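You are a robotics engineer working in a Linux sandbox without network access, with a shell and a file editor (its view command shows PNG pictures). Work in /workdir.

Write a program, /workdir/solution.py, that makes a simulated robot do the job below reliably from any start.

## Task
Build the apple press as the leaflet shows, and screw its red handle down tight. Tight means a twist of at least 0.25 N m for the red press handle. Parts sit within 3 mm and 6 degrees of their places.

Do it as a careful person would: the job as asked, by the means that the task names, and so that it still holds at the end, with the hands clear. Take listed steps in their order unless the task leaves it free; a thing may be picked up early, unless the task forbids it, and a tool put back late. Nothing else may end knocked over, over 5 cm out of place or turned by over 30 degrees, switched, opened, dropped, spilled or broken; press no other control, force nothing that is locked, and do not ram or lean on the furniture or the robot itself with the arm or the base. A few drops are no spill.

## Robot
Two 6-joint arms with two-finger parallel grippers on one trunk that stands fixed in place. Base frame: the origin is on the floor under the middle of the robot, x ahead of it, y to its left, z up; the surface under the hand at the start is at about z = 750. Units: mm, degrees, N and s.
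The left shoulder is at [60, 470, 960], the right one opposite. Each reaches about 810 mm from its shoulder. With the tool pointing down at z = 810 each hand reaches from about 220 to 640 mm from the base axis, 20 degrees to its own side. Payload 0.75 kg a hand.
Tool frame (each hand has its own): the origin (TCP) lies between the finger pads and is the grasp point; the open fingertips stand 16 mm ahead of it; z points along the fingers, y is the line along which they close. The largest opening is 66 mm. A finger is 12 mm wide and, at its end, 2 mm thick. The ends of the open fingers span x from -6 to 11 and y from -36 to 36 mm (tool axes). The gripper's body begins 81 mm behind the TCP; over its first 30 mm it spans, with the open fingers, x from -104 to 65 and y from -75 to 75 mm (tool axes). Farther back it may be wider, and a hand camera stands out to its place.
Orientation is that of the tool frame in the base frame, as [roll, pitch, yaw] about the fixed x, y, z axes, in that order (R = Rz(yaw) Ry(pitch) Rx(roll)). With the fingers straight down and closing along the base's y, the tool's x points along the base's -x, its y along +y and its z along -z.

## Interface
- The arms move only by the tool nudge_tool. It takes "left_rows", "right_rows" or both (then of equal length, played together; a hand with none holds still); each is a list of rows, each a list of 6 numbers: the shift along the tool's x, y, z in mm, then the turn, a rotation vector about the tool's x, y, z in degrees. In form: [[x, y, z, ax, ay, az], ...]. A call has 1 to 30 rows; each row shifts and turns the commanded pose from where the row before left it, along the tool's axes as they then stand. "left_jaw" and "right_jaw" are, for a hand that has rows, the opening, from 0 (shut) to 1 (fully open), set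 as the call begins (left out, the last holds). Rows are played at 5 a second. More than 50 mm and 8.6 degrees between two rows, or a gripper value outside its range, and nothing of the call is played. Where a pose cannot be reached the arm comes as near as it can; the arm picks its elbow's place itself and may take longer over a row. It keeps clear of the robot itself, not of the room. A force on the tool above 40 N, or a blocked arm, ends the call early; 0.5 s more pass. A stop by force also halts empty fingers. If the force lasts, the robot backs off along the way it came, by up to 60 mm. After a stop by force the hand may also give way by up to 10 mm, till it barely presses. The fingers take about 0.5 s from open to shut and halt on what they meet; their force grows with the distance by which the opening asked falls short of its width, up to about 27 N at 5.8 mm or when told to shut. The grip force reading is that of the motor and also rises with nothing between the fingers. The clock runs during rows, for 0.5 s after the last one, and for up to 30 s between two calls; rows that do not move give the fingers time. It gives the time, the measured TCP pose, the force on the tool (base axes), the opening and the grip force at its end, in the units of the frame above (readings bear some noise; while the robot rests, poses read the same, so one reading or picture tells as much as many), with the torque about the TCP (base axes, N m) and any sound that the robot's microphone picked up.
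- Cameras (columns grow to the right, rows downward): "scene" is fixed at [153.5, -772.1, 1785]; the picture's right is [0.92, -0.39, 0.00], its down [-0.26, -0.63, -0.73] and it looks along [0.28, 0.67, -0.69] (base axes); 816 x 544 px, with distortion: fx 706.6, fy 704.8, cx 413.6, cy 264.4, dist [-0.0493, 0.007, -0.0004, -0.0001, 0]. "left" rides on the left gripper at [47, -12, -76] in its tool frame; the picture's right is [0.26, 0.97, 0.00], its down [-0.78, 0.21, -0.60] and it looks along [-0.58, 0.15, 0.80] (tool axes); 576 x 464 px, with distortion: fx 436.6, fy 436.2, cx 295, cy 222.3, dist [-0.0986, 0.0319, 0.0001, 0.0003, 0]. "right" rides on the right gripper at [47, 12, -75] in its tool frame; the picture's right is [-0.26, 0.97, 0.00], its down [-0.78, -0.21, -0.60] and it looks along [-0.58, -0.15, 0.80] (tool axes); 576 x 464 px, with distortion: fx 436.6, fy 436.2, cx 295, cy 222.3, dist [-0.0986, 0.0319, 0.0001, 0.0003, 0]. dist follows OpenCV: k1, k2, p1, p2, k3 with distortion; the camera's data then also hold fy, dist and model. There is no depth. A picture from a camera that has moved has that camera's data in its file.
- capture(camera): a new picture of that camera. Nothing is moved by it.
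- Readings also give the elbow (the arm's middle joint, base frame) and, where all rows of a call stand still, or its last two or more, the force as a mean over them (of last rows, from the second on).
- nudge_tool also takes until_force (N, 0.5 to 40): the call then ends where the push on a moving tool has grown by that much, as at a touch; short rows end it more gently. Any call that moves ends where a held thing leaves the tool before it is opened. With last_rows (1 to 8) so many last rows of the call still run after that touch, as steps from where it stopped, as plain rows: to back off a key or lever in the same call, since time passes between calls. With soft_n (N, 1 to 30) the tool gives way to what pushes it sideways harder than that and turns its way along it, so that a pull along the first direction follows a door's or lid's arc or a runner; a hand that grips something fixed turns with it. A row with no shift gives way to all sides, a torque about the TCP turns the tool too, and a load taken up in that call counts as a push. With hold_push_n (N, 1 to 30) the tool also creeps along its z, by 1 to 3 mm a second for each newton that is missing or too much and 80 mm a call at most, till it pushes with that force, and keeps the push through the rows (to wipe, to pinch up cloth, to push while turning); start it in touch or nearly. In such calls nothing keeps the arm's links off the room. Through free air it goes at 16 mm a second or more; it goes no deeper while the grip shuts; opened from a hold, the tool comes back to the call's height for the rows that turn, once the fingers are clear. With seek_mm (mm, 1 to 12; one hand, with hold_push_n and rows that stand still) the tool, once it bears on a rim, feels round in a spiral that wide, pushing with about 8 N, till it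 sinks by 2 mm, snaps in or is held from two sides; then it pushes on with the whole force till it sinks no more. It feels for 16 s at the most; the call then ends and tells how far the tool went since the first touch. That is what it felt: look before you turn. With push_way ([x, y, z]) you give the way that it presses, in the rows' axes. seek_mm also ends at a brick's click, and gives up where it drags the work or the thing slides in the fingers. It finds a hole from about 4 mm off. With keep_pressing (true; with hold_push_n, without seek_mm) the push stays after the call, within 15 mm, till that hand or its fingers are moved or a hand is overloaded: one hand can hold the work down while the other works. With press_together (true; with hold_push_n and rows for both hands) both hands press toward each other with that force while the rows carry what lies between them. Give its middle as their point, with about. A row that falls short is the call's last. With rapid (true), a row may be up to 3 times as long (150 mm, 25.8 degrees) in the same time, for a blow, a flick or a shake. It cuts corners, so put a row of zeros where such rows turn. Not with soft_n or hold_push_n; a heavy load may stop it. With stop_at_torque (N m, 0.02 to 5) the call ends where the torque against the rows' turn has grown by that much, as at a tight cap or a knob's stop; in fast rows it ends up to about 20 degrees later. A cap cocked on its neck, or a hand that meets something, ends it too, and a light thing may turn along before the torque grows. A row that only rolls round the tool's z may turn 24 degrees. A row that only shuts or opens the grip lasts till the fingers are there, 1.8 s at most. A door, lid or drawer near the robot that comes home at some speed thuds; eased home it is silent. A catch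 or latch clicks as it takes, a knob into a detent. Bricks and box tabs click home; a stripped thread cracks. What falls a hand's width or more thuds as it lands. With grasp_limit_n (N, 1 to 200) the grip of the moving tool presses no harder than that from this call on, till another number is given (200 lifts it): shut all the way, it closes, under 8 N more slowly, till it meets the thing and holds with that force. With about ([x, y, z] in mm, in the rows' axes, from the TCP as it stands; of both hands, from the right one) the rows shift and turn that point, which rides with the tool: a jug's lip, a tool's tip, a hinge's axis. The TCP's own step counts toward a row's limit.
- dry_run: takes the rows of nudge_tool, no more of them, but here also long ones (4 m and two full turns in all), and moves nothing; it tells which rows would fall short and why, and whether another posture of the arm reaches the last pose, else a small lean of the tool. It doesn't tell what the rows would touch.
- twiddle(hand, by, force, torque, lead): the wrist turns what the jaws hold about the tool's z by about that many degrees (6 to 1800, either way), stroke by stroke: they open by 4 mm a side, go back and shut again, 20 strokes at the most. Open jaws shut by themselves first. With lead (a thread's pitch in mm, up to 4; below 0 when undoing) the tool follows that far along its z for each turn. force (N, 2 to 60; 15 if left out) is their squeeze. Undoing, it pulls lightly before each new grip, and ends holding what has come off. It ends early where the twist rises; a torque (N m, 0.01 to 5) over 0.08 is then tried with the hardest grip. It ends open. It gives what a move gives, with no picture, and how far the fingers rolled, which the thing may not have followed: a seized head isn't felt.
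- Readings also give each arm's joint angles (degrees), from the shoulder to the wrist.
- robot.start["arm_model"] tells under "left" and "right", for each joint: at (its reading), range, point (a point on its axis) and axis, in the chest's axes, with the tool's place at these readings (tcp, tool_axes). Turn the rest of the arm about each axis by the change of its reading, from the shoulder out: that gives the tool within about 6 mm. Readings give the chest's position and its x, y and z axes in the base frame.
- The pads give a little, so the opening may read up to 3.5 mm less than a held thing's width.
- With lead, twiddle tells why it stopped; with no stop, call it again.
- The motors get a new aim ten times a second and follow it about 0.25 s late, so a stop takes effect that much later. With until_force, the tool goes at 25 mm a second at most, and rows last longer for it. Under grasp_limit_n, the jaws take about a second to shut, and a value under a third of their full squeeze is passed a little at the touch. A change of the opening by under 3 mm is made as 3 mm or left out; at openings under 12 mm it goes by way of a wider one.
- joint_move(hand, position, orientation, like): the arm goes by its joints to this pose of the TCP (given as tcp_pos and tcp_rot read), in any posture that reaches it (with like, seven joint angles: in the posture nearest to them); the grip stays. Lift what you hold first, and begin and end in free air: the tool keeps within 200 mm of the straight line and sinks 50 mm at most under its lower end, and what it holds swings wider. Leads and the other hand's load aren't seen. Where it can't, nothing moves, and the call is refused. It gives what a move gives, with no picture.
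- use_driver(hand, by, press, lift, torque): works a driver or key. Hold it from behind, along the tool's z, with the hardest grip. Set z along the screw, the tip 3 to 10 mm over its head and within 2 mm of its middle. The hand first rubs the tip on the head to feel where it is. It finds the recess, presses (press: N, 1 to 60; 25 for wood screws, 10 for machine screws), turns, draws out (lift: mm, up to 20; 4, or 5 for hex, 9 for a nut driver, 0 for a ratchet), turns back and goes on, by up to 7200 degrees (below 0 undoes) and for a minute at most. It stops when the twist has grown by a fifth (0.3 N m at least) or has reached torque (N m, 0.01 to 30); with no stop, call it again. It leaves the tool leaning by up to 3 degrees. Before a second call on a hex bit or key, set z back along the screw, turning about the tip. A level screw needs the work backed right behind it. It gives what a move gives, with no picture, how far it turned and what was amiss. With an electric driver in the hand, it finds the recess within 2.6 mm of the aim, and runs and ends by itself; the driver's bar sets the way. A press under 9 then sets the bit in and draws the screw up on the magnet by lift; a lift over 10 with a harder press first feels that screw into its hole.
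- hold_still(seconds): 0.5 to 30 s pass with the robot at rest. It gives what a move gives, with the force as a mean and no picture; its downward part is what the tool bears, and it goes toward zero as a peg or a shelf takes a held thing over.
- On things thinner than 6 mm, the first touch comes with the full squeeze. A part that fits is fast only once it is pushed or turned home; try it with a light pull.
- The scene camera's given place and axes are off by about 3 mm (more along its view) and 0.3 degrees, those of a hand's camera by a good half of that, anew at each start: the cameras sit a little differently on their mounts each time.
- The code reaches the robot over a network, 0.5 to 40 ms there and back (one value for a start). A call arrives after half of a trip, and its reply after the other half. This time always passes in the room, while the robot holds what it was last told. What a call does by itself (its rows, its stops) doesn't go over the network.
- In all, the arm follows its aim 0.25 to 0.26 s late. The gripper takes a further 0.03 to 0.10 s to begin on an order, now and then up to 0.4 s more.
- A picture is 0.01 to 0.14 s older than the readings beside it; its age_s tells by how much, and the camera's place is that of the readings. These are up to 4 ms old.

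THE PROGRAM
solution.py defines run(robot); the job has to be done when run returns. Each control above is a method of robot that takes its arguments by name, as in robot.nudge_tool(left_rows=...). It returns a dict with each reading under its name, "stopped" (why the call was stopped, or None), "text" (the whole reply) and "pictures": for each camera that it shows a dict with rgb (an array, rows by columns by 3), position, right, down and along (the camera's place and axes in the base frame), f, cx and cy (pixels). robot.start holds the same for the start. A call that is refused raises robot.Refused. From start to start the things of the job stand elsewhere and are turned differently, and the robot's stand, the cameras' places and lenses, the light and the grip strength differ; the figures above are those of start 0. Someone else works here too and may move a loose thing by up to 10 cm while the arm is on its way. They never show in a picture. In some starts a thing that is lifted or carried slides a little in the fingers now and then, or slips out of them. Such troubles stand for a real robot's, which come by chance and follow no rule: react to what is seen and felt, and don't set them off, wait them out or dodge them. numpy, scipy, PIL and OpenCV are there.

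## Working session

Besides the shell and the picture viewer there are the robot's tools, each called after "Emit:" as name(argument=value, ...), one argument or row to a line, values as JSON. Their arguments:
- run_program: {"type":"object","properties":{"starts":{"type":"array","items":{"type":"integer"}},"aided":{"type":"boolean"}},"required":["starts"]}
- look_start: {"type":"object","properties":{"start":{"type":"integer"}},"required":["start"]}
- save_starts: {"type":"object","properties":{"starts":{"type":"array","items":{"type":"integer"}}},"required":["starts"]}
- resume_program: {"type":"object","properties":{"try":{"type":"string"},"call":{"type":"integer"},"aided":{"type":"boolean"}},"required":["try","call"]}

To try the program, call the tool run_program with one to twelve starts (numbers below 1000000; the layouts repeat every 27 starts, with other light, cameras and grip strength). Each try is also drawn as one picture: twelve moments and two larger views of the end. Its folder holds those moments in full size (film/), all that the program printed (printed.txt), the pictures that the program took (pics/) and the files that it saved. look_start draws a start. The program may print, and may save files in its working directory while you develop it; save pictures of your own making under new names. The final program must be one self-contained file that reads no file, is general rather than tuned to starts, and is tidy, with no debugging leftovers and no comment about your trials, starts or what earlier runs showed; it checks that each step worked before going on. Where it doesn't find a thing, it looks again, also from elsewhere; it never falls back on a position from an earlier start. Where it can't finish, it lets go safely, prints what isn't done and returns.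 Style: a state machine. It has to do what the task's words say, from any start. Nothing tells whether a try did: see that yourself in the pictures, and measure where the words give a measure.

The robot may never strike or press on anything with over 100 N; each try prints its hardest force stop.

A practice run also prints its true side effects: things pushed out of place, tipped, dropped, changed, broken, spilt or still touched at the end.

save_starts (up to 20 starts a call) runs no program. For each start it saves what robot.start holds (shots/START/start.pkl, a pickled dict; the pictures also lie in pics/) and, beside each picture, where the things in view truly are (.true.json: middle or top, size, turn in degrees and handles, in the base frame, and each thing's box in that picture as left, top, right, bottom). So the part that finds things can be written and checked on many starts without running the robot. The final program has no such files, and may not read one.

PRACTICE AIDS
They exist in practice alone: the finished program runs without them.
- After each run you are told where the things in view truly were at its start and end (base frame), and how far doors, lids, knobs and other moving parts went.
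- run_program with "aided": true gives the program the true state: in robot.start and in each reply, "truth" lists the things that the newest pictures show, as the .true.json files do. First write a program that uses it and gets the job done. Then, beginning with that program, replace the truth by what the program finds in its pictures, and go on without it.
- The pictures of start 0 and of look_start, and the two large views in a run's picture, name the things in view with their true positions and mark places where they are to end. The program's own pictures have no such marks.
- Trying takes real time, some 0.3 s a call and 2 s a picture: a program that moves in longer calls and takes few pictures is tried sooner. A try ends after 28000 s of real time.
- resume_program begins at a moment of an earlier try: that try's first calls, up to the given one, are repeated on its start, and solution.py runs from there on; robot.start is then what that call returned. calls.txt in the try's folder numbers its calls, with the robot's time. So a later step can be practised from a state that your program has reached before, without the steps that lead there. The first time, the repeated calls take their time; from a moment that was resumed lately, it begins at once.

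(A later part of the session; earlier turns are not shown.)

Emit:
run_program(
  starts=[91,92,93,94,95,97,99,102],
)

```text
start 91: the program ran to its end; ended at 110 s after 50 calls; force stops 0; side effects: none; picture: runs/029_start91/film.png
truly, at the start (base frame, mm): steel juice pan middle [625.0, 400.0, 772.0], turned 70.0 degrees; black slotted floor middle [394.0, 570.0, 777.0], turned -15.0 degrees; beech stave middle [363.0, 27.0, 807.0], turned 0.0 degrees; beech stave middle [363.0, -18.0, 807.0], turned 0.0 degrees; beech stave middle [363.0, -63.0, 807.0], turned 0.0 degrees; beech stave middle [363.0, -108.0, 807.0], turned 0.0 degrees; beech stave middle [363.0, -153.0, 807.0], turned 0.0 degrees; beech stave middle [363.0, -198.0, 807.0], turned 0.0 degrees; beech stave middle [418.0, 27.0, 807.0], turned 0.0 degrees; beech stave middle [418.0, -18.0, 807.0], turned 0.0 degrees; beech stave middle [418.0, -63.0, 807.0], turned 0.0 degrees; beech stave middle [418.0, -108.0, 807.0], turned 0.0 degrees; beech stave middle [418.0, -153.0, 807.0], turned 0.0 degrees; beech stave middle [418.0, -198.0, 807.0], turned 0.0 degrees; steel hoop middle [554.0, -31.0, 771.0], turned -54.0 degrees; green press piston middle [605.0, -202.0, 803.0], turned -117.0 degrees
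truly, at the end (base frame, mm): steel juice pan middle [540.0, 416.0, 772.0], turned 71.0 degrees; black slotted floor middle [394.0, 570.0, 777.0], turned -15.0 degrees; beech stave middle [363.0, 28.0, 807.0], turned 0.0 degrees; beech stave middle [363.0, -17.0, 807.0], turned 0.0 degrees; beech stave middle [363.0, -62.0, 807.0], turned 0.0 degrees; beech stave middle [363.0, -107.0, 807.0], turned 0.0 degrees; beech stave middle [363.0, -152.0, 807.0], turned 0.0 degrees; beech stave middle [363.0, -197.0, 807.0], turned 0.0 degrees; beech stave middle [418.0, 28.0, 807.0], turned 0.0 degrees; beech stave middle [418.0, -17.0, 807.0], turned 0.0 degrees; beech stave middle [418.0, -107.0, 807.0], turned 0.0 degrees; beech stave middle [418.0, -152.0, 807.0], turned 0.0 degrees; beech stave middle [418.0, -197.0, 807.0], turned 0.0 degrees; steel hoop middle [554.0, -31.0, 771.0], turned -54.0 degrees; green press piston middle [605.0, -202.0, 803.0], turned -117.0 degrees; brass thrust washer middle [375.0, 152.0, 766.0], turned -170.0 degrees
Traceback (most recent call last):
  File "solution.py", line 2694, in run
    g = dict(globals(), job=job, b=job.bench, robot=job.bench.robot); exec(open('/workdir/' + OPTS['hook']).read(), g)
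                                                                      ~~~~^^^^^^^^^^^^^^^^^^^^^^^^^^^^^^^^^^^^^^^^^^^^
  File "<string>", line 5, in <module>
  File "<string>", line 4, in until
  File "solution.py", line 2667, in step
    try: nxt = state()
               ~~~~~^^
  File "solution.py", line 2196, in approach
    raise Trouble(f'the {part.name} is not where it was')
<run_path>.Trouble: the pan is not where it was

seated 0 troubles 0 real 211 cpu 38

start 92: the program ran to its end; ended at 107 s after 49 calls; force stops 0; side effects: none; picture: runs/029_start92/film.png
truly, at the start (base frame, mm): steel juice pan middle [617.0, 315.0, 772.0], turned -166.0 degrees; black slotted floor middle [371.0, 439.0, 777.0], turned -7.0 degrees; beech stave middle [363.0, -72.0, 807.0], turned 0.0 degrees; beech stave middle [363.0, -117.0, 807.0], turned 0.0 degrees; beech stave middle [363.0, -162.0, 807.0], turned 0.0 degrees; beech stave middle [363.0, -207.0, 807.0], turned 0.0 degrees; beech stave middle [363.0, -252.0, 807.0], turned 0.0 degrees; beech stave middle [363.0, -297.0, 807.0], turned 0.0 degrees; beech stave middle [418.0, -72.0, 807.0], turned 0.0 degrees; beech stave middle [418.0, -117.0, 807.0], turned 0.0 degrees; beech stave middle [418.0, -162.0, 807.0], turned 0.0 degrees; beech stave middle [418.0, -207.0, 807.0], turned 0.0 degrees; beech stave middle [418.0, -252.0, 807.0], turned 0.0 degrees; beech stave middle [418.0, -297.0, 807.0], turned 0.0 degrees; steel hoop middle [519.0, -96.0, 771.0], turned -161.0 degrees; green press piston middle [531.0, -313.0, 803.0], turned -30.0 degrees
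truly, at the end (base frame, mm): steel juice pan middle [527.0, 358.0, 772.0], turned -165.0 degrees; black slotted floor middle [371.0, 439.0, 777.0], turned -7.0 degrees; beech stave middle [363.0, -72.0, 807.0], turned 0.0 degrees; beech stave middle [363.0, -117.0, 807.0], turned 0.0 degrees; beech stave middle [363.0, -162.0, 807.0], turned 0.0 degrees; beech stave middle [363.0, -207.0, 807.0], turned 0.0 degrees; beech stave middle [363.0, -252.0, 807.0], turned 0.0 degrees; beech stave middle [363.0, -297.0, 807.0], turned 0.0 degrees; beech stave middle [418.0, -72.0, 807.0], turned 0.0 degrees; beech stave middle [418.0, -117.0, 807.0], turned 0.0 degrees; beech stave middle [418.0, -162.0, 807.0], turned 0.0 degrees; beech stave middle [418.0, -207.0, 807.0], turned 0.0 degrees; beech stave middle [418.0, -252.0, 807.0], turned 0.0 degrees; beech stave middle [418.0, -297.0, 807.0], turned 0.0 degrees; steel hoop middle [519.0, -96.0, 771.0], turned -161.0 degrees; green press piston middle [531.0, -313.0, 803.0], turned -30.0 degrees
Traceback (most recent call last):
  File "solution.py", line 2694, in run
    g = dict(globals(), job=job, b=job.bench, robot=job.bench.robot); exec(open('/workdir/' + OPTS['hook']).read(), g)
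                                                                      ~~~~^^^^^^^^^^^^^^^^^^^^^^^^^^^^^^^^^^^^^^^^^^^^
  File "<string>", line 5, in <module>
  File "<string>", line 4, in until
  File "solution.py", line 2667, in step
    try: nxt = state()
               ~~~~~^^
  File "solution.py", line 2196, in approach
    raise Trouble(f'the {part.name} is not where it was')
<run_path>.Trouble: the pan is not where it was

seated 0 troubles 0 real 215 cpu 39

start 93: the program ran to its end; ended at 240 s after 160 calls; force stops 0; side effects: none; picture: runs/029_start93/film.png
truly, at the start (base frame, mm): steel juice pan middle [494.0, 380.0, 772.0], turned -90.0 degrees; black slotted floor middle [451.0, 554.0, 777.0], turned 77.0 degrees; beech stave middle [313.0, 27.0, 807.0], turned 0.0 degrees; beech stave middle [313.0, -18.0, 807.0], turned 0.0 degrees; beech stave middle [313.0, -63.0, 807.0], turned 0.0 degrees; beech stave middle [313.0, -108.0, 807.0], turned 0.0 degrees; beech stave middle [313.0, -153.0, 807.0], turned 0.0 degrees; beech stave middle [313.0, -198.0, 807.0], turned 0.0 degrees; beech stave middle [368.0, 27.0, 807.0], turned 0.0 degrees; beech stave middle [368.0, -18.0, 807.0], turned 0.0 degrees; beech stave middle [368.0, -63.0, 807.0], turned 0.0 degrees; beech stave middle [368.0, -108.0, 807.0], turned 0.0 degrees; beech stave middle [368.0, -153.0, 807.0], turned 0.0 degrees; beech stave middle [368.0, -198.0, 807.0], turned 0.0 degrees; steel hoop middle [470.0, 4.0, 771.0], turned 175.0 degrees; green press piston middle [482.0, -185.0, 803.0], turned 162.0 degrees
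truly, at the end (base frame, mm): steel juice pan middle [469.0, 180.0, 802.0], turned -90.0 degrees; black slotted floor middle [451.0, 554.0, 777.0], turned 77.0 degrees; beech stave middle [313.0, 27.0, 807.0], turned 0.0 degrees; beech stave middle [313.0, -18.0, 807.0], turned 0.0 degrees; beech stave middle [313.0, -63.0, 807.0], turned 0.0 degrees; beech stave middle [313.0, -108.0, 807.0], turned 0.0 degrees; beech stave middle [313.0, -153.0, 807.0], turned 0.0 degrees; beech stave middle [313.0, -198.0, 807.0], turned 0.0 degrees; beech stave middle [368.0, 27.0, 807.0], turned 0.0 degrees; beech stave middle [368.0, -18.0, 807.0], turned 0.0 degrees; beech stave middle [368.0, -63.0, 807.0], turned 0.0 degrees; beech stave middle [368.0, -108.0, 807.0], turned 0.0 degrees; beech stave middle [368.0, -153.0, 807.0], turned 0.0 degrees; beech stave middle [368.0, -198.0, 807.0], turned 0.0 degrees; steel hoop middle [470.0, 4.0, 771.0], turned 175.0 degrees; green press piston middle [482.0, -185.0, 803.0], turned 161.0 degrees
Traceback (most recent call last):
  File "solution.py", line 2694, in run
    g = dict(globals(), job=job, b=job.bench, robot=job.bench.robot); exec(open('/workdir/' + OPTS['hook']).read(), g)
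                                                                      ~~~~^^^^^^^^^^^^^^^^^^^^^^^^^^^^^^^^^^^^^^^^^^^^
  File "<string>", line 10, in <module>
  File "solution.py", line 1135, in settle
    raise Trouble(f'the {self.side} arm was stopped: {stopped}')
<run_path>.Trouble: the left arm was stopped: stopped in row 3 (left hand): the held thing left the tool; the commanded pose is now the measured one

seated 0 troubles 0 real 452 cpu 45

start 94: the program ran to its end; ended at 249 s after 155 calls; force stops 0; side effects: none; picture: runs/029_start94/film.png
truly, at the start (base frame, mm): steel juice pan middle [572.0, 349.0, 772.0], turned -94.0 degrees; black slotted floor middle [384.0, 536.0, 777.0], turned -164.0 degrees; beech stave middle [313.0, -22.0, 807.0], turned 0.0 degrees; beech stave middle [313.0, -67.0, 807.0], turned 0.0 degrees; beech stave middle [313.0, -112.0, 807.0], turned 0.0 degrees; beech stave middle [313.0, -157.0, 807.0], turned 0.0 degrees; beech stave middle [313.0, -202.0, 807.0], turned 0.0 degrees; beech stave middle [313.0, -247.0, 807.0], turned 0.0 degrees; beech stave middle [368.0, -22.0, 807.0], turned 0.0 degrees; beech stave middle [368.0, -67.0, 807.0], turned 0.0 degrees; beech stave middle [368.0, -112.0, 807.0], turned 0.0 degrees; beech stave middle [368.0, -157.0, 807.0], turned 0.0 degrees; beech stave middle [368.0, -202.0, 807.0], turned 0.0 degrees; beech stave middle [368.0, -247.0, 807.0], turned 0.0 degrees; steel hoop middle [551.0, -55.0, 771.0], turned -90.0 degrees; green press piston middle [503.0, -313.0, 799.0], turned 57.0 degrees
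truly, at the end (base frame, mm): steel juice pan middle [469.0, 130.0, 802.0], turned -90.0 degrees; black slotted floor middle [384.0, 536.0, 777.0], turned -164.0 degrees; beech stave middle [313.0, -22.0, 807.0], turned 0.0 degrees; beech stave middle [313.0, -67.0, 807.0], turned 0.0 degrees; beech stave middle [313.0, -112.0, 807.0], turned 0.0 degrees; beech stave middle [313.0, -157.0, 807.0], turned 0.0 degrees; beech stave middle [313.0, -202.0, 807.0], turned 0.0 degrees; beech stave middle [313.0, -247.0, 807.0], turned 0.0 degrees; beech stave middle [368.0, -22.0, 807.0], turned 0.0 degrees; beech stave middle [368.0, -67.0, 807.0], turned 0.0 degrees; beech stave middle [368.0, -112.0, 807.0], turned 0.0 degrees; beech stave middle [368.0, -157.0, 807.0], turned 0.0 degrees; beech stave middle [368.0, -202.0, 807.0], turned 0.0 degrees; beech stave middle [368.0, -247.0, 807.0], turned 0.0 degrees; steel hoop middle [551.0, -55.0, 771.0], turned -90.0 degrees; green press piston middle [503.0, -313.0, 799.0], turned 57.0 degrees
seated 0 troubles 0 real 473 cpu 53

start 95: the program ran to its end; ended at 111 s after 53 calls; force stops 0; side effects: none; picture: runs/029_start95/film.png
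truly, at the start (base frame, mm): steel juice pan middle [544.0, 380.0, 772.0], turned -90.0 degrees; black slotted floor middle [442.0, 570.0, 777.0], turned -77.0 degrees; beech stave middle [363.0, 27.0, 807.0], turned 0.0 degrees; beech stave middle [363.0, -18.0, 807.0], turned 0.0 degrees; beech stave middle [363.0, -63.0, 807.0], turned 0.0 degrees; beech stave middle [363.0, -108.0, 807.0], turned 0.0 degrees; beech stave middle [363.0, -153.0, 807.0], turned 0.0 degrees; beech stave middle [363.0, -198.0, 807.0], turned 0.0 degrees; beech stave middle [418.0, 27.0, 807.0], turned 0.0 degrees; beech stave middle [418.0, -18.0, 807.0], turned 0.0 degrees; beech stave middle [418.0, -63.0, 807.0], turned 0.0 degrees; beech stave middle [418.0, -108.0, 807.0], turned 0.0 degrees; beech stave middle [418.0, -153.0, 807.0], turned 0.0 degrees; beech stave middle [418.0, -198.0, 807.0], turned 0.0 degrees; steel hoop middle [568.0, 0.0, 771.0], turned -90.0 degrees; green press piston middle [527.0, -157.0, 803.0], turned -76.0 degrees
truly, at the end (base frame, mm): steel juice pan middle [508.0, 355.0, 772.0], turned -88.0 degrees; black slotted floor middle [442.0, 570.0, 777.0], turned -77.0 degrees; beech stave middle [363.0, 27.0, 807.0], turned 0.0 degrees; beech stave middle [363.0, -18.0, 807.0], turned 0.0 degrees; beech stave middle [363.0, -63.0, 807.0], turned 0.0 degrees; beech stave middle [363.0, -108.0, 807.0], turned 0.0 degrees; beech stave middle [418.0, 27.0, 807.0], turned 0.0 degrees; beech stave middle [418.0, -18.0, 807.0], turned 0.0 degrees; beech stave middle [418.0, -63.0, 807.0], turned 0.0 degrees; steel hoop middle [568.0, 0.0, 771.0], turned -90.0 degrees; brass thrust washer middle [338.0, 161.0, 766.0], turned -109.0 degrees;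 red press handle middle [334.0, 254.0, 777.0], turned -170.0 degrees; green press stand middle [533.0, 180.0, 846.0], turned -90.0 degrees; blue prep board middle [488.0, 180.0, 765.0], turned -90.0 degrees
Traceback (most recent call last):
  File "solution.py", line 2694, in run
    g = dict(globals(), job=job, b=job.bench, robot=job.bench.robot); exec(open('/workdir/' + OPTS['hook']).read(), g)
                                                                      ~~~~^^^^^^^^^^^^^^^^^^^^^^^^^^^^^^^^^^^^^^^^^^^^
  File "<string>", line 5, in <module>
  File "<string>", line 4, in until
  File "solution.py", line 2667, in step
    try: nxt = state()
               ~~~~~^^
  File "solution.py", line 2254, in carry
    self.bench.travel(self.move.arm, over, [down])
    ~~~~~~~~~~~~~~~~~^^^^^^^^^^^^^^^^^^^^^^^^^^^^^
  File "solution.py", line 1435, in travel
    return arm.follow(lane)
           ~~~~~~~~~~^^^^^^
  File "solution.py", line 2619, in follow
    _follow(s, path)
    ~~~~~~~^^^^^^^^^
  File "solution.py", line 1095, in follow
    raise Trouble(f'the {self.side} arm was stopped: {stopped}')
<run_path>.Trouble: the left arm was stopped: stopped in row 6 (left hand): the held thing left the tool; the commanded pose is now the measured one

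seated 0 troubles 0 real 220 cpu 40

start 97: the program ran to its end; ended at 260 s after 170 calls; force stops 0; side effects: none; picture: runs/029_start97/film.png
truly, at the start (base frame, mm): steel juice pan middle [544.0, 280.0, 772.0], turned -90.0 degrees; black slotted floor middle [388.0, 492.0, 777.0], turned -126.0 degrees; beech stave middle [363.0, -73.0, 807.0], turned 0.0 degrees; beech stave middle [363.0, -118.0, 807.0], turned 0.0 degrees; beech stave middle [363.0, -163.0, 807.0], turned 0.0 degrees; beech stave middle [363.0, -208.0, 807.0], turned 0.0 degrees; beech stave middle [363.0, -253.0, 807.0], turned 0.0 degrees; beech stave middle [363.0, -298.0, 807.0], turned 0.0 degrees; beech stave middle [418.0, -73.0, 807.0], turned 0.0 degrees; beech stave middle [418.0, -118.0, 807.0], turned 0.0 degrees; beech stave middle [418.0, -163.0, 807.0], turned 0.0 degrees; beech stave middle [418.0, -208.0, 807.0], turned 0.0 degrees; beech stave middle [418.0, -253.0, 807.0], turned 0.0 degrees; beech stave middle [418.0, -298.0, 807.0], turned 0.0 degrees; steel hoop middle [515.0, -91.0, 771.0], turned -76.0 degrees; green press piston middle [566.0, -338.0, 803.0], turned -27.0 degrees
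truly, at the end (base frame, mm): steel juice pan middle [516.0, 81.0, 819.0], turned -90.0 degrees; black slotted floor middle [388.0, 492.0, 777.0], turned -126.0 degrees; beech stave middle [363.0, -72.0, 807.0], turned 0.0 degrees; beech stave middle [363.0, -117.0, 807.0], turned 0.0 degrees; beech stave middle [363.0, -162.0, 807.0], turned 0.0 degrees; beech stave middle [363.0, -207.0, 807.0], turned 0.0 degrees; beech stave middle [363.0, -252.0, 807.0], turned 0.0 degrees; beech stave middle [363.0, -297.0, 807.0], turned 0.0 degrees; beech stave middle [418.0, -72.0, 807.0], turned 0.0 degrees; beech stave middle [418.0, -117.0, 807.0], turned 0.0 degrees; beech stave middle [418.0, -162.0, 807.0], turned 0.0 degrees; beech stave middle [418.0, -207.0, 807.0], turned 0.0 degrees; beech stave middle [418.0, -252.0, 807.0], turned 0.0 degrees; beech stave middle [418.0, -297.0, 807.0], turned 0.0 degrees; steel hoop middle [515.0, -91.0, 771.0], turned -76.0 degrees; green press piston middle [566.0, -338.0, 803.0], turned -27.0 degrees
seated 0 troubles 0 real 485 cpu 50

start 99: the program ran to its end; ended at 268 s after 175 calls; force stops 0; side effects: none; picture: runs/029_start99/film.png
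truly, at the start (base frame, mm): steel juice pan middle [586.0, 351.0, 772.0], turned -77.0 degrees; black slotted floor middle [363.0, 475.0, 777.0], turned -90.0 degrees; beech stave middle [313.0, -23.0, 807.0], turned 0.0 degrees; beech stave middle [313.0, -68.0, 807.0], turned 0.0 degrees; beech stave middle [313.0, -113.0, 807.0], turned 0.0 degrees; beech stave middle [313.0, -158.0, 807.0], turned 0.0 degrees; beech stave middle [313.0, -203.0, 807.0], turned 0.0 degrees; beech stave middle [313.0, -248.0, 807.0], turned 0.0 degrees; beech stave middle [368.0, -23.0, 807.0], turned 0.0 degrees; beech stave middle [368.0, -68.0, 807.0], turned 0.0 degrees; beech stave middle [368.0, -113.0, 807.0], turned 0.0 degrees; beech stave middle [368.0, -158.0, 807.0], turned 0.0 degrees; beech stave middle [368.0, -203.0, 807.0], turned 0.0 degrees; beech stave middle [368.0, -248.0, 807.0], turned 0.0 degrees; steel hoop middle [484.0, -65.0, 771.0], turned -173.0 degrees; green press piston middle [544.0, -241.0, 803.0], turned 178.0 degrees
truly, at the end (base frame, mm): steel juice pan middle [467.0, 131.0, 802.0], turned -91.0 degrees; black slotted floor middle [363.0, 475.0, 777.0], turned -90.0 degrees; beech stave middle [313.0, -22.0, 807.0], turned 0.0 degrees; beech stave middle [313.0, -67.0, 807.0], turned 0.0 degrees; beech stave middle [313.0, -112.0, 807.0], turned 0.0 degrees; beech stave middle [313.0, -157.0, 807.0], turned 0.0 degrees; beech stave middle [313.0, -202.0, 807.0], turned 0.0 degrees; beech stave middle [313.0, -247.0, 807.0], turned 0.0 degrees; beech stave middle [368.0, -22.0, 807.0], turned 0.0 degrees; beech stave middle [368.0, -67.0, 807.0], turned 0.0 degrees; beech stave middle [368.0, -112.0, 807.0], turned 0.0 degrees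; beech stave middle [368.0, -157.0, 807.0], turned 0.0 degrees; beech stave middle [368.0, -202.0, 807.0], turned 0.0 degrees; beech stave middle [368.0, -247.0, 807.0], turned 0.0 degrees; steel hoop middle [484.0, -65.0, 771.0], turned -173.0 degrees; green press piston middle [544.0, -241.0, 803.0], turned 178.0 degrees
seated 0 troubles 0 real 502 cpu 52

start 102: the program ran to its end; ended at 290 s after 185 calls; force stops 0; side effects: none; picture: runs/029_start102/film.png
truly, at the start (base frame, mm): steel juice pan middle [689.0, 358.0, 772.0], turned 81.0 degrees; black slotted floor middle [463.0, 475.0, 777.0], turned -90.0 degrees; beech stave middle [413.0, -22.0, 807.0], turned 0.0 degrees; beech stave middle [413.0, -67.0, 807.0], turned 0.0 degrees; beech stave middle [413.0, -112.0, 807.0], turned 0.0 degrees; beech stave middle [413.0, -157.0, 807.0], turned 0.0 degrees; beech stave middle [413.0, -202.0, 807.0], turned 0.0 degrees; beech stave middle [413.0, -247.0, 807.0], turned 0.0 degrees; beech stave middle [468.0, -22.0, 807.0], turned 0.0 degrees; beech stave middle [468.0, -67.0, 807.0], turned 0.0 degrees; beech stave middle [468.0, -112.0, 807.0], turned 0.0 degrees; beech stave middle [468.0, -157.0, 807.0], turned 0.0 degrees; beech stave middle [468.0, -202.0, 807.0], turned 0.0 degrees; beech stave middle [468.0, -247.0, 807.0], turned 0.0 degrees; steel hoop middle [587.0, -38.0, 771.0], turned -80.0 degrees; green press piston middle [630.0, -263.0, 803.0], turned -109.0 degrees
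truly, at the end (base frame, mm): steel juice pan middle [569.0, 131.0, 802.0], turned -90.0 degrees; black slotted floor middle [463.0, 475.0, 777.0], turned -90.0 degrees; beech stave middle [413.0, -22.0, 807.0], turned 0.0 degrees; beech stave middle [413.0, -67.0, 807.0], turned 0.0 degrees; beech stave middle [413.0, -202.0, 807.0], turned 0.0 degrees; beech stave middle [413.0, -247.0, 807.0], turned 0.0 degrees; beech stave middle [468.0, -22.0, 807.0], turned 0.0 degrees; beech stave middle [468.0, -67.0, 807.0], turned 0.0 degrees; beech stave middle [468.0, -112.0, 807.0], turned 0.0 degrees; steel hoop middle [587.0, -38.0, 771.0], turned -80.0 degrees; green press piston middle [630.0, -263.0, 803.0], turned -109.0 degrees; brass thrust washer middle [356.0, 288.0, 761.0], turned -112.0 degrees; red press handle middle [451.0, 139.0, 777.0], turned 118.0 degrees; green press stand middle [583.0, 130.0, 846.0], turned -90.0 degrees; blue prep board middle [538.0, 130.0, 765.0], turned -90.0 degrees; apple press leaflet middle [898.0, -15.0, 883.0], turned -89.0 degrees
seated 0 troubles 0 real 515 cpu 58
```

```bash
cd /workdir; tar czf bak/src_1235.tgz src devtail.py; grep TRIAL runs/029_start*/log.txt | cut -c1-260; cat hk_pan.py
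```

```text
runs/029_start102/log.txt:[99] PRINT TRIAL A lean 32 at [-0.6 -0.5 27.3  0.7] F [ 0. -0. -0.] pry 0.0 0.0 -> True [ 1.3 -0.3 -0.2  0.5]
runs/029_start102/log.txt:[113] PRINT TRIAL B lean 32 at [-0.6  1.9 23.7 -1.2] F [-6.  4.  3.] pry 0.0 0.0 -> True [ 1.4 -0.2 -0.2  0.7]
runs/029_start102/log.txt:[128] PRINT TRIAL C lean 32 at [ 1.5 -0.1 18.1 -2.4] F [-4.  3.  5.] pry 0.0 1.3 -> True [ 1.3 -0.2 -0.2  1.3]
runs/029_start102/log.txt:[142] PRINT TRIAL A lean 32 at [ 0.6  0.3 26.3  0.2] F [ 0.  0. -1.] pry 0.0 0.0 -> True [ 1.1 -0.2 -0.2  0.4]
runs/029_start102/log.txt:[156] PRINT TRIAL B lean 32 at [ 0.3 -0.1 20.6  0.1] F [ 1.  0. -1.] pry 0.0 0.0 -> True [ 1.3 -0.1 -0.2  0.1]
runs/029_start102/log.txt:[171] PRINT TRIAL C lean 32 at [ 0.8 -0.3 12.8 -0.8] F [-0. -0.  0.] pry 0.3 0.3 -> True [ 1.1 -0.1 -0.2 -0.3]
runs/029_start102/log.txt:[185] PRINT TRIAL A lean 32 at [-0.2  0.5 26.3  0.6] F [-2.  0.  1.] pry 0.0 0.0 -> True [ 1.  -0.1 -0.2  0.5]
runs/029_start93/log.txt:[78] PRINT TRIAL A lean 32 at [-0.5 -0.2 27.1 -1.2] F [ 1. -0. -1.] pry 0.0 0.0 -> True [ 0.7 -0.3  0.1  0.1]
runs/029_start93/log.txt:[93] PRINT TRIAL B lean 32 at [ 0.3 -0.4 19.4 -1. ] F [-0. -1. -0.] pry 0.0 0.0 -> True [ 0.7 -0.2  0.  -1. ]
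runs/029_start93/log.txt:[110] PRINT TRIAL C lean 32 at [ 0.4  0.2 13.5  2.7] F [-0.  1. -0.] pry 0.0 0.0 -> True [ 0.7 -0.2  0.1  1.7]
runs/029_start93/log.txt:[125] PRINT TRIAL A lean 32 at [ 0.   0.2 28.4 -0.3] F [0. 0. 0.] pry 0.0 0.0 -> True [ 0.8 -0.   0.1 -0.3]
runs/029_start93/log.txt:[138] PRINT TRIAL B lean 32 at [-0.1 -0.4 22.9  3.2] F [ 1. -1.  0.] pry 0.0 0.0 -> True [ 0.9 -0.1  0.1  1.7]
runs/029_start93/log.txt:[153] PRINT TRIAL C lean 32 at [-1.1 -0.7 18.4 -0.3] F [-2.  3.  5.] pry 0.4 1.6 -> False [ 0. -0. -0.  0.]
runs/029_start94/log.txt:[74] PRINT TRIAL B lean 32 at [ 0.7 -1.  23.7 -0.4] F [ 2. -2.  3.] pry 0.0 0.0 -> True [ 0.2 -0.3 -0.1  0.2]
runs/029_start94/log.txt:[88] PRINT TRIAL C lean 32 at [-1.2  2.8 20.   0.5] F [-3. -1.  4.] pry 0.0 1.4 -> True [ 23.1 -17.   -0.5  -0.3]
runs/029_start94/log.txt:[101] PRINT TRIAL A lean 32 at [ 1.  -1.6 27.4 -1. ] F [-1. -1.  0.] pry -0.3 -0.3 -> True [-0.5 -0.4 -0.2 -0.5]
runs/029_start94/log.txt:[114] PRINT TRIAL B lean 32 at [ 0.8  0.7 20.3  0.2] F [-2.  2. -1.] pry 0.0 0.0 -> True [ 0.2 -0.3 -0.1  0.5]
runs/029_start94/log.txt:[128] PRINT TRIAL C lean 32 at [-0.5  1.9 18.7 -1.5] F [-2.  0.  3.] pry 0.0 0.9 -> True [-0.  -0.4 -0.1  0.1]
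runs/029_start94/log.txt:[141] PRINT TRIAL A lean 32 at [ 0.3  1.2 26.4  2.2] F [-1.  1. -1.] pry 0.0 0.0 -> True [-0.4 -0.3 -0.2  0.8]
runs/029_start94/log.txt:[155] PRINT TRIAL B lean 32 at [-1.7  2.6 23.8  0.6] F [-1.  0.  2.] pry 0.0 0.0 -> True [-0.1 -0.3 -0.1 -1.1]
runs/029_start97/log.txt:[77] PRINT TRIAL C lean 32 at [ 0.9  1.1 18.2  0. ] F [-7.  6.  8.] pry 0.5 2.3 -> False [-0. -0. -0.  0.]
runs/029_start97/log.txt:[92] PRINT TRIAL A lean 32 at [-1.2  0.8 27.1 -0.1] F [-1.  0.  0.] pry -2.6 -2.6 -> True [ 0.8 -0.2  0.2  1.3]
runs/029_start97/log.txt:[109] PRINT TRIAL B lean 32 at [-0.1  1.7 23.4  0.4] F [-6.  4.  4.] pry 0.0 0.0 -> True [ 0.8 -0.1  0.1  1.3]
runs/029_start97/log.txt:[127] PRINT TRIAL C lean 32 at [-1.2  3.  19.3  1.3] F [-6.  6.  6.] pry 0.0 1.8 -> True [ 0.8 -0.1  0.1  0.3]
runs/029_start97/log.txt:[142] PRINT TRIAL A lean 32 at [-1.4  0.6 29.7  0.6] F [ 0.  0. -1.] pry 0.0 0.0 -> True [ 0.5 -0.1  0.2  1.3]
runs/029_start97/log.txt:[156] PRINT TRIAL B lean 32 at [-1.2  2.5 24.5  1.1] F [-2.  3.  5.] pry 0.0 0.0 -> True [ 0.7 -0.   0.2  1.2]
runs/029_start97/log.txt:[170] PRINT TRIAL C lean 32 at [ 0.9  1.9 20.3 -0.7] F [-6.  5.  6.] pry 0.0 2.1 -> False [ 0.  0. -0. -0.]
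runs/029_start99/log.txt:[84] PRINT TRIAL A lean 32 at [ 0.8 -0.9 27.2  3.4] F [ 1. -1. -1.] pry 0.3 0.3 -> True [ 0.7 -0.4 -0.1  0.5]
runs/029_start99/log.txt:[99] PRINT TRIAL B lean 32 at [ 0.   1.5 23.3 -1.6] F [-2. -0.  2.] pry -0.3 -0.3 -> True [ 1.  -0.4 -0.1  0.1]
runs/029_start99/log.txt:[114] PRINT TRIAL C lean 32 at [-0.   0.7 14.3  0.8] F [-0. -0. -1.] pry 0.0 0.0 -> True [ 0.7 -0.4 -0.2  0.2]
runs/029_start99/log.txt:[128] PRINT TRIAL A lean 32 at [-0.6 -1.9 29.1  0.4] F [ 0. -2.  1.] pry 0.0 0.0 -> True [ 1.1 -0.4 -0.1 -0.5]
runs/029_start99/log.txt:[145] PRINT TRIAL B lean 32 at [ 0.8  0.6 22.2  1.4] F [-0. -2. -0.] pry -0.3 -0.3 -> True [ 1.  -0.3 -0.1  0. ]
runs/029_start99/log.txt:[162] PRINT TRIAL C lean 32 at [-0.1  0.6 13.3 -2.4] F [ 1. -1. -1.] pry 0.3 0.3 -> True [ 0.9 -0.2 -0.2  0. ]
runs/029_start99/log.txt:[175] PRINT TRIAL A lean 32 at [-0.3  0.2 26.8 -0.6] F [-2. -1.  1.] pry -0.6 -0.6 -> True [ 0.8 -0.1  0.2 -0. ]
rng=np.random.default_rng(int(abs(robot.start['left_tcp_pos'][0]*1000)))
state=job.survey
def until(state):
    while not (state==job.lower and job.height()<60 and job.move.place.final): state=job.step(state)
until(state)
for k in range(7):
    m=job.move; arm=m.arm; part=job.part
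    off=small(np.r_[rng.normal(0,1.2,2),0,0,0,rng.normal(0,1.2)])
    mode='ABC'[(k+int(rng.integers(3)*0)+int(abs(robot.start['left_tcp_pos'][1])))%3]
    arm.settle(job.tool(36.3,off),within=0.9,point=part.T[:3,3])
    H={'A':27,'B':20,'C':14}[mode]
    job.shift_held(job.tool(H,off),free=False)
    pry=arm.opening-m.width; F=np.round(robot.last['left_wrist_force']); miss=twist(m.place.offset(part))
    if mode=='C':
        job.shift_held(job.tool(23 if pry>0.5 else 0,off),free=False)
    pry2=arm.opening-m.width
    job.release()
    o=b.other(arm)
    good=b.track(b.look(o.camera),o.camera,part,COCKED).good
    res=twist(m.place.offset(part))
    print('TRIAL',mode,'lean',round(180-tilt_of(m.grasp)),'at',miss[[0,1,2,5]].round(1),'F',F,f'pry {pry:.1f} {pry2:.1f}','->',good,res[2:].round(1))
    if k==6: break
    job.take(release_opening(m.width+6))
    job.shift_held(shift(z=42-job.height())@arm.pose())
    job.watch()
```

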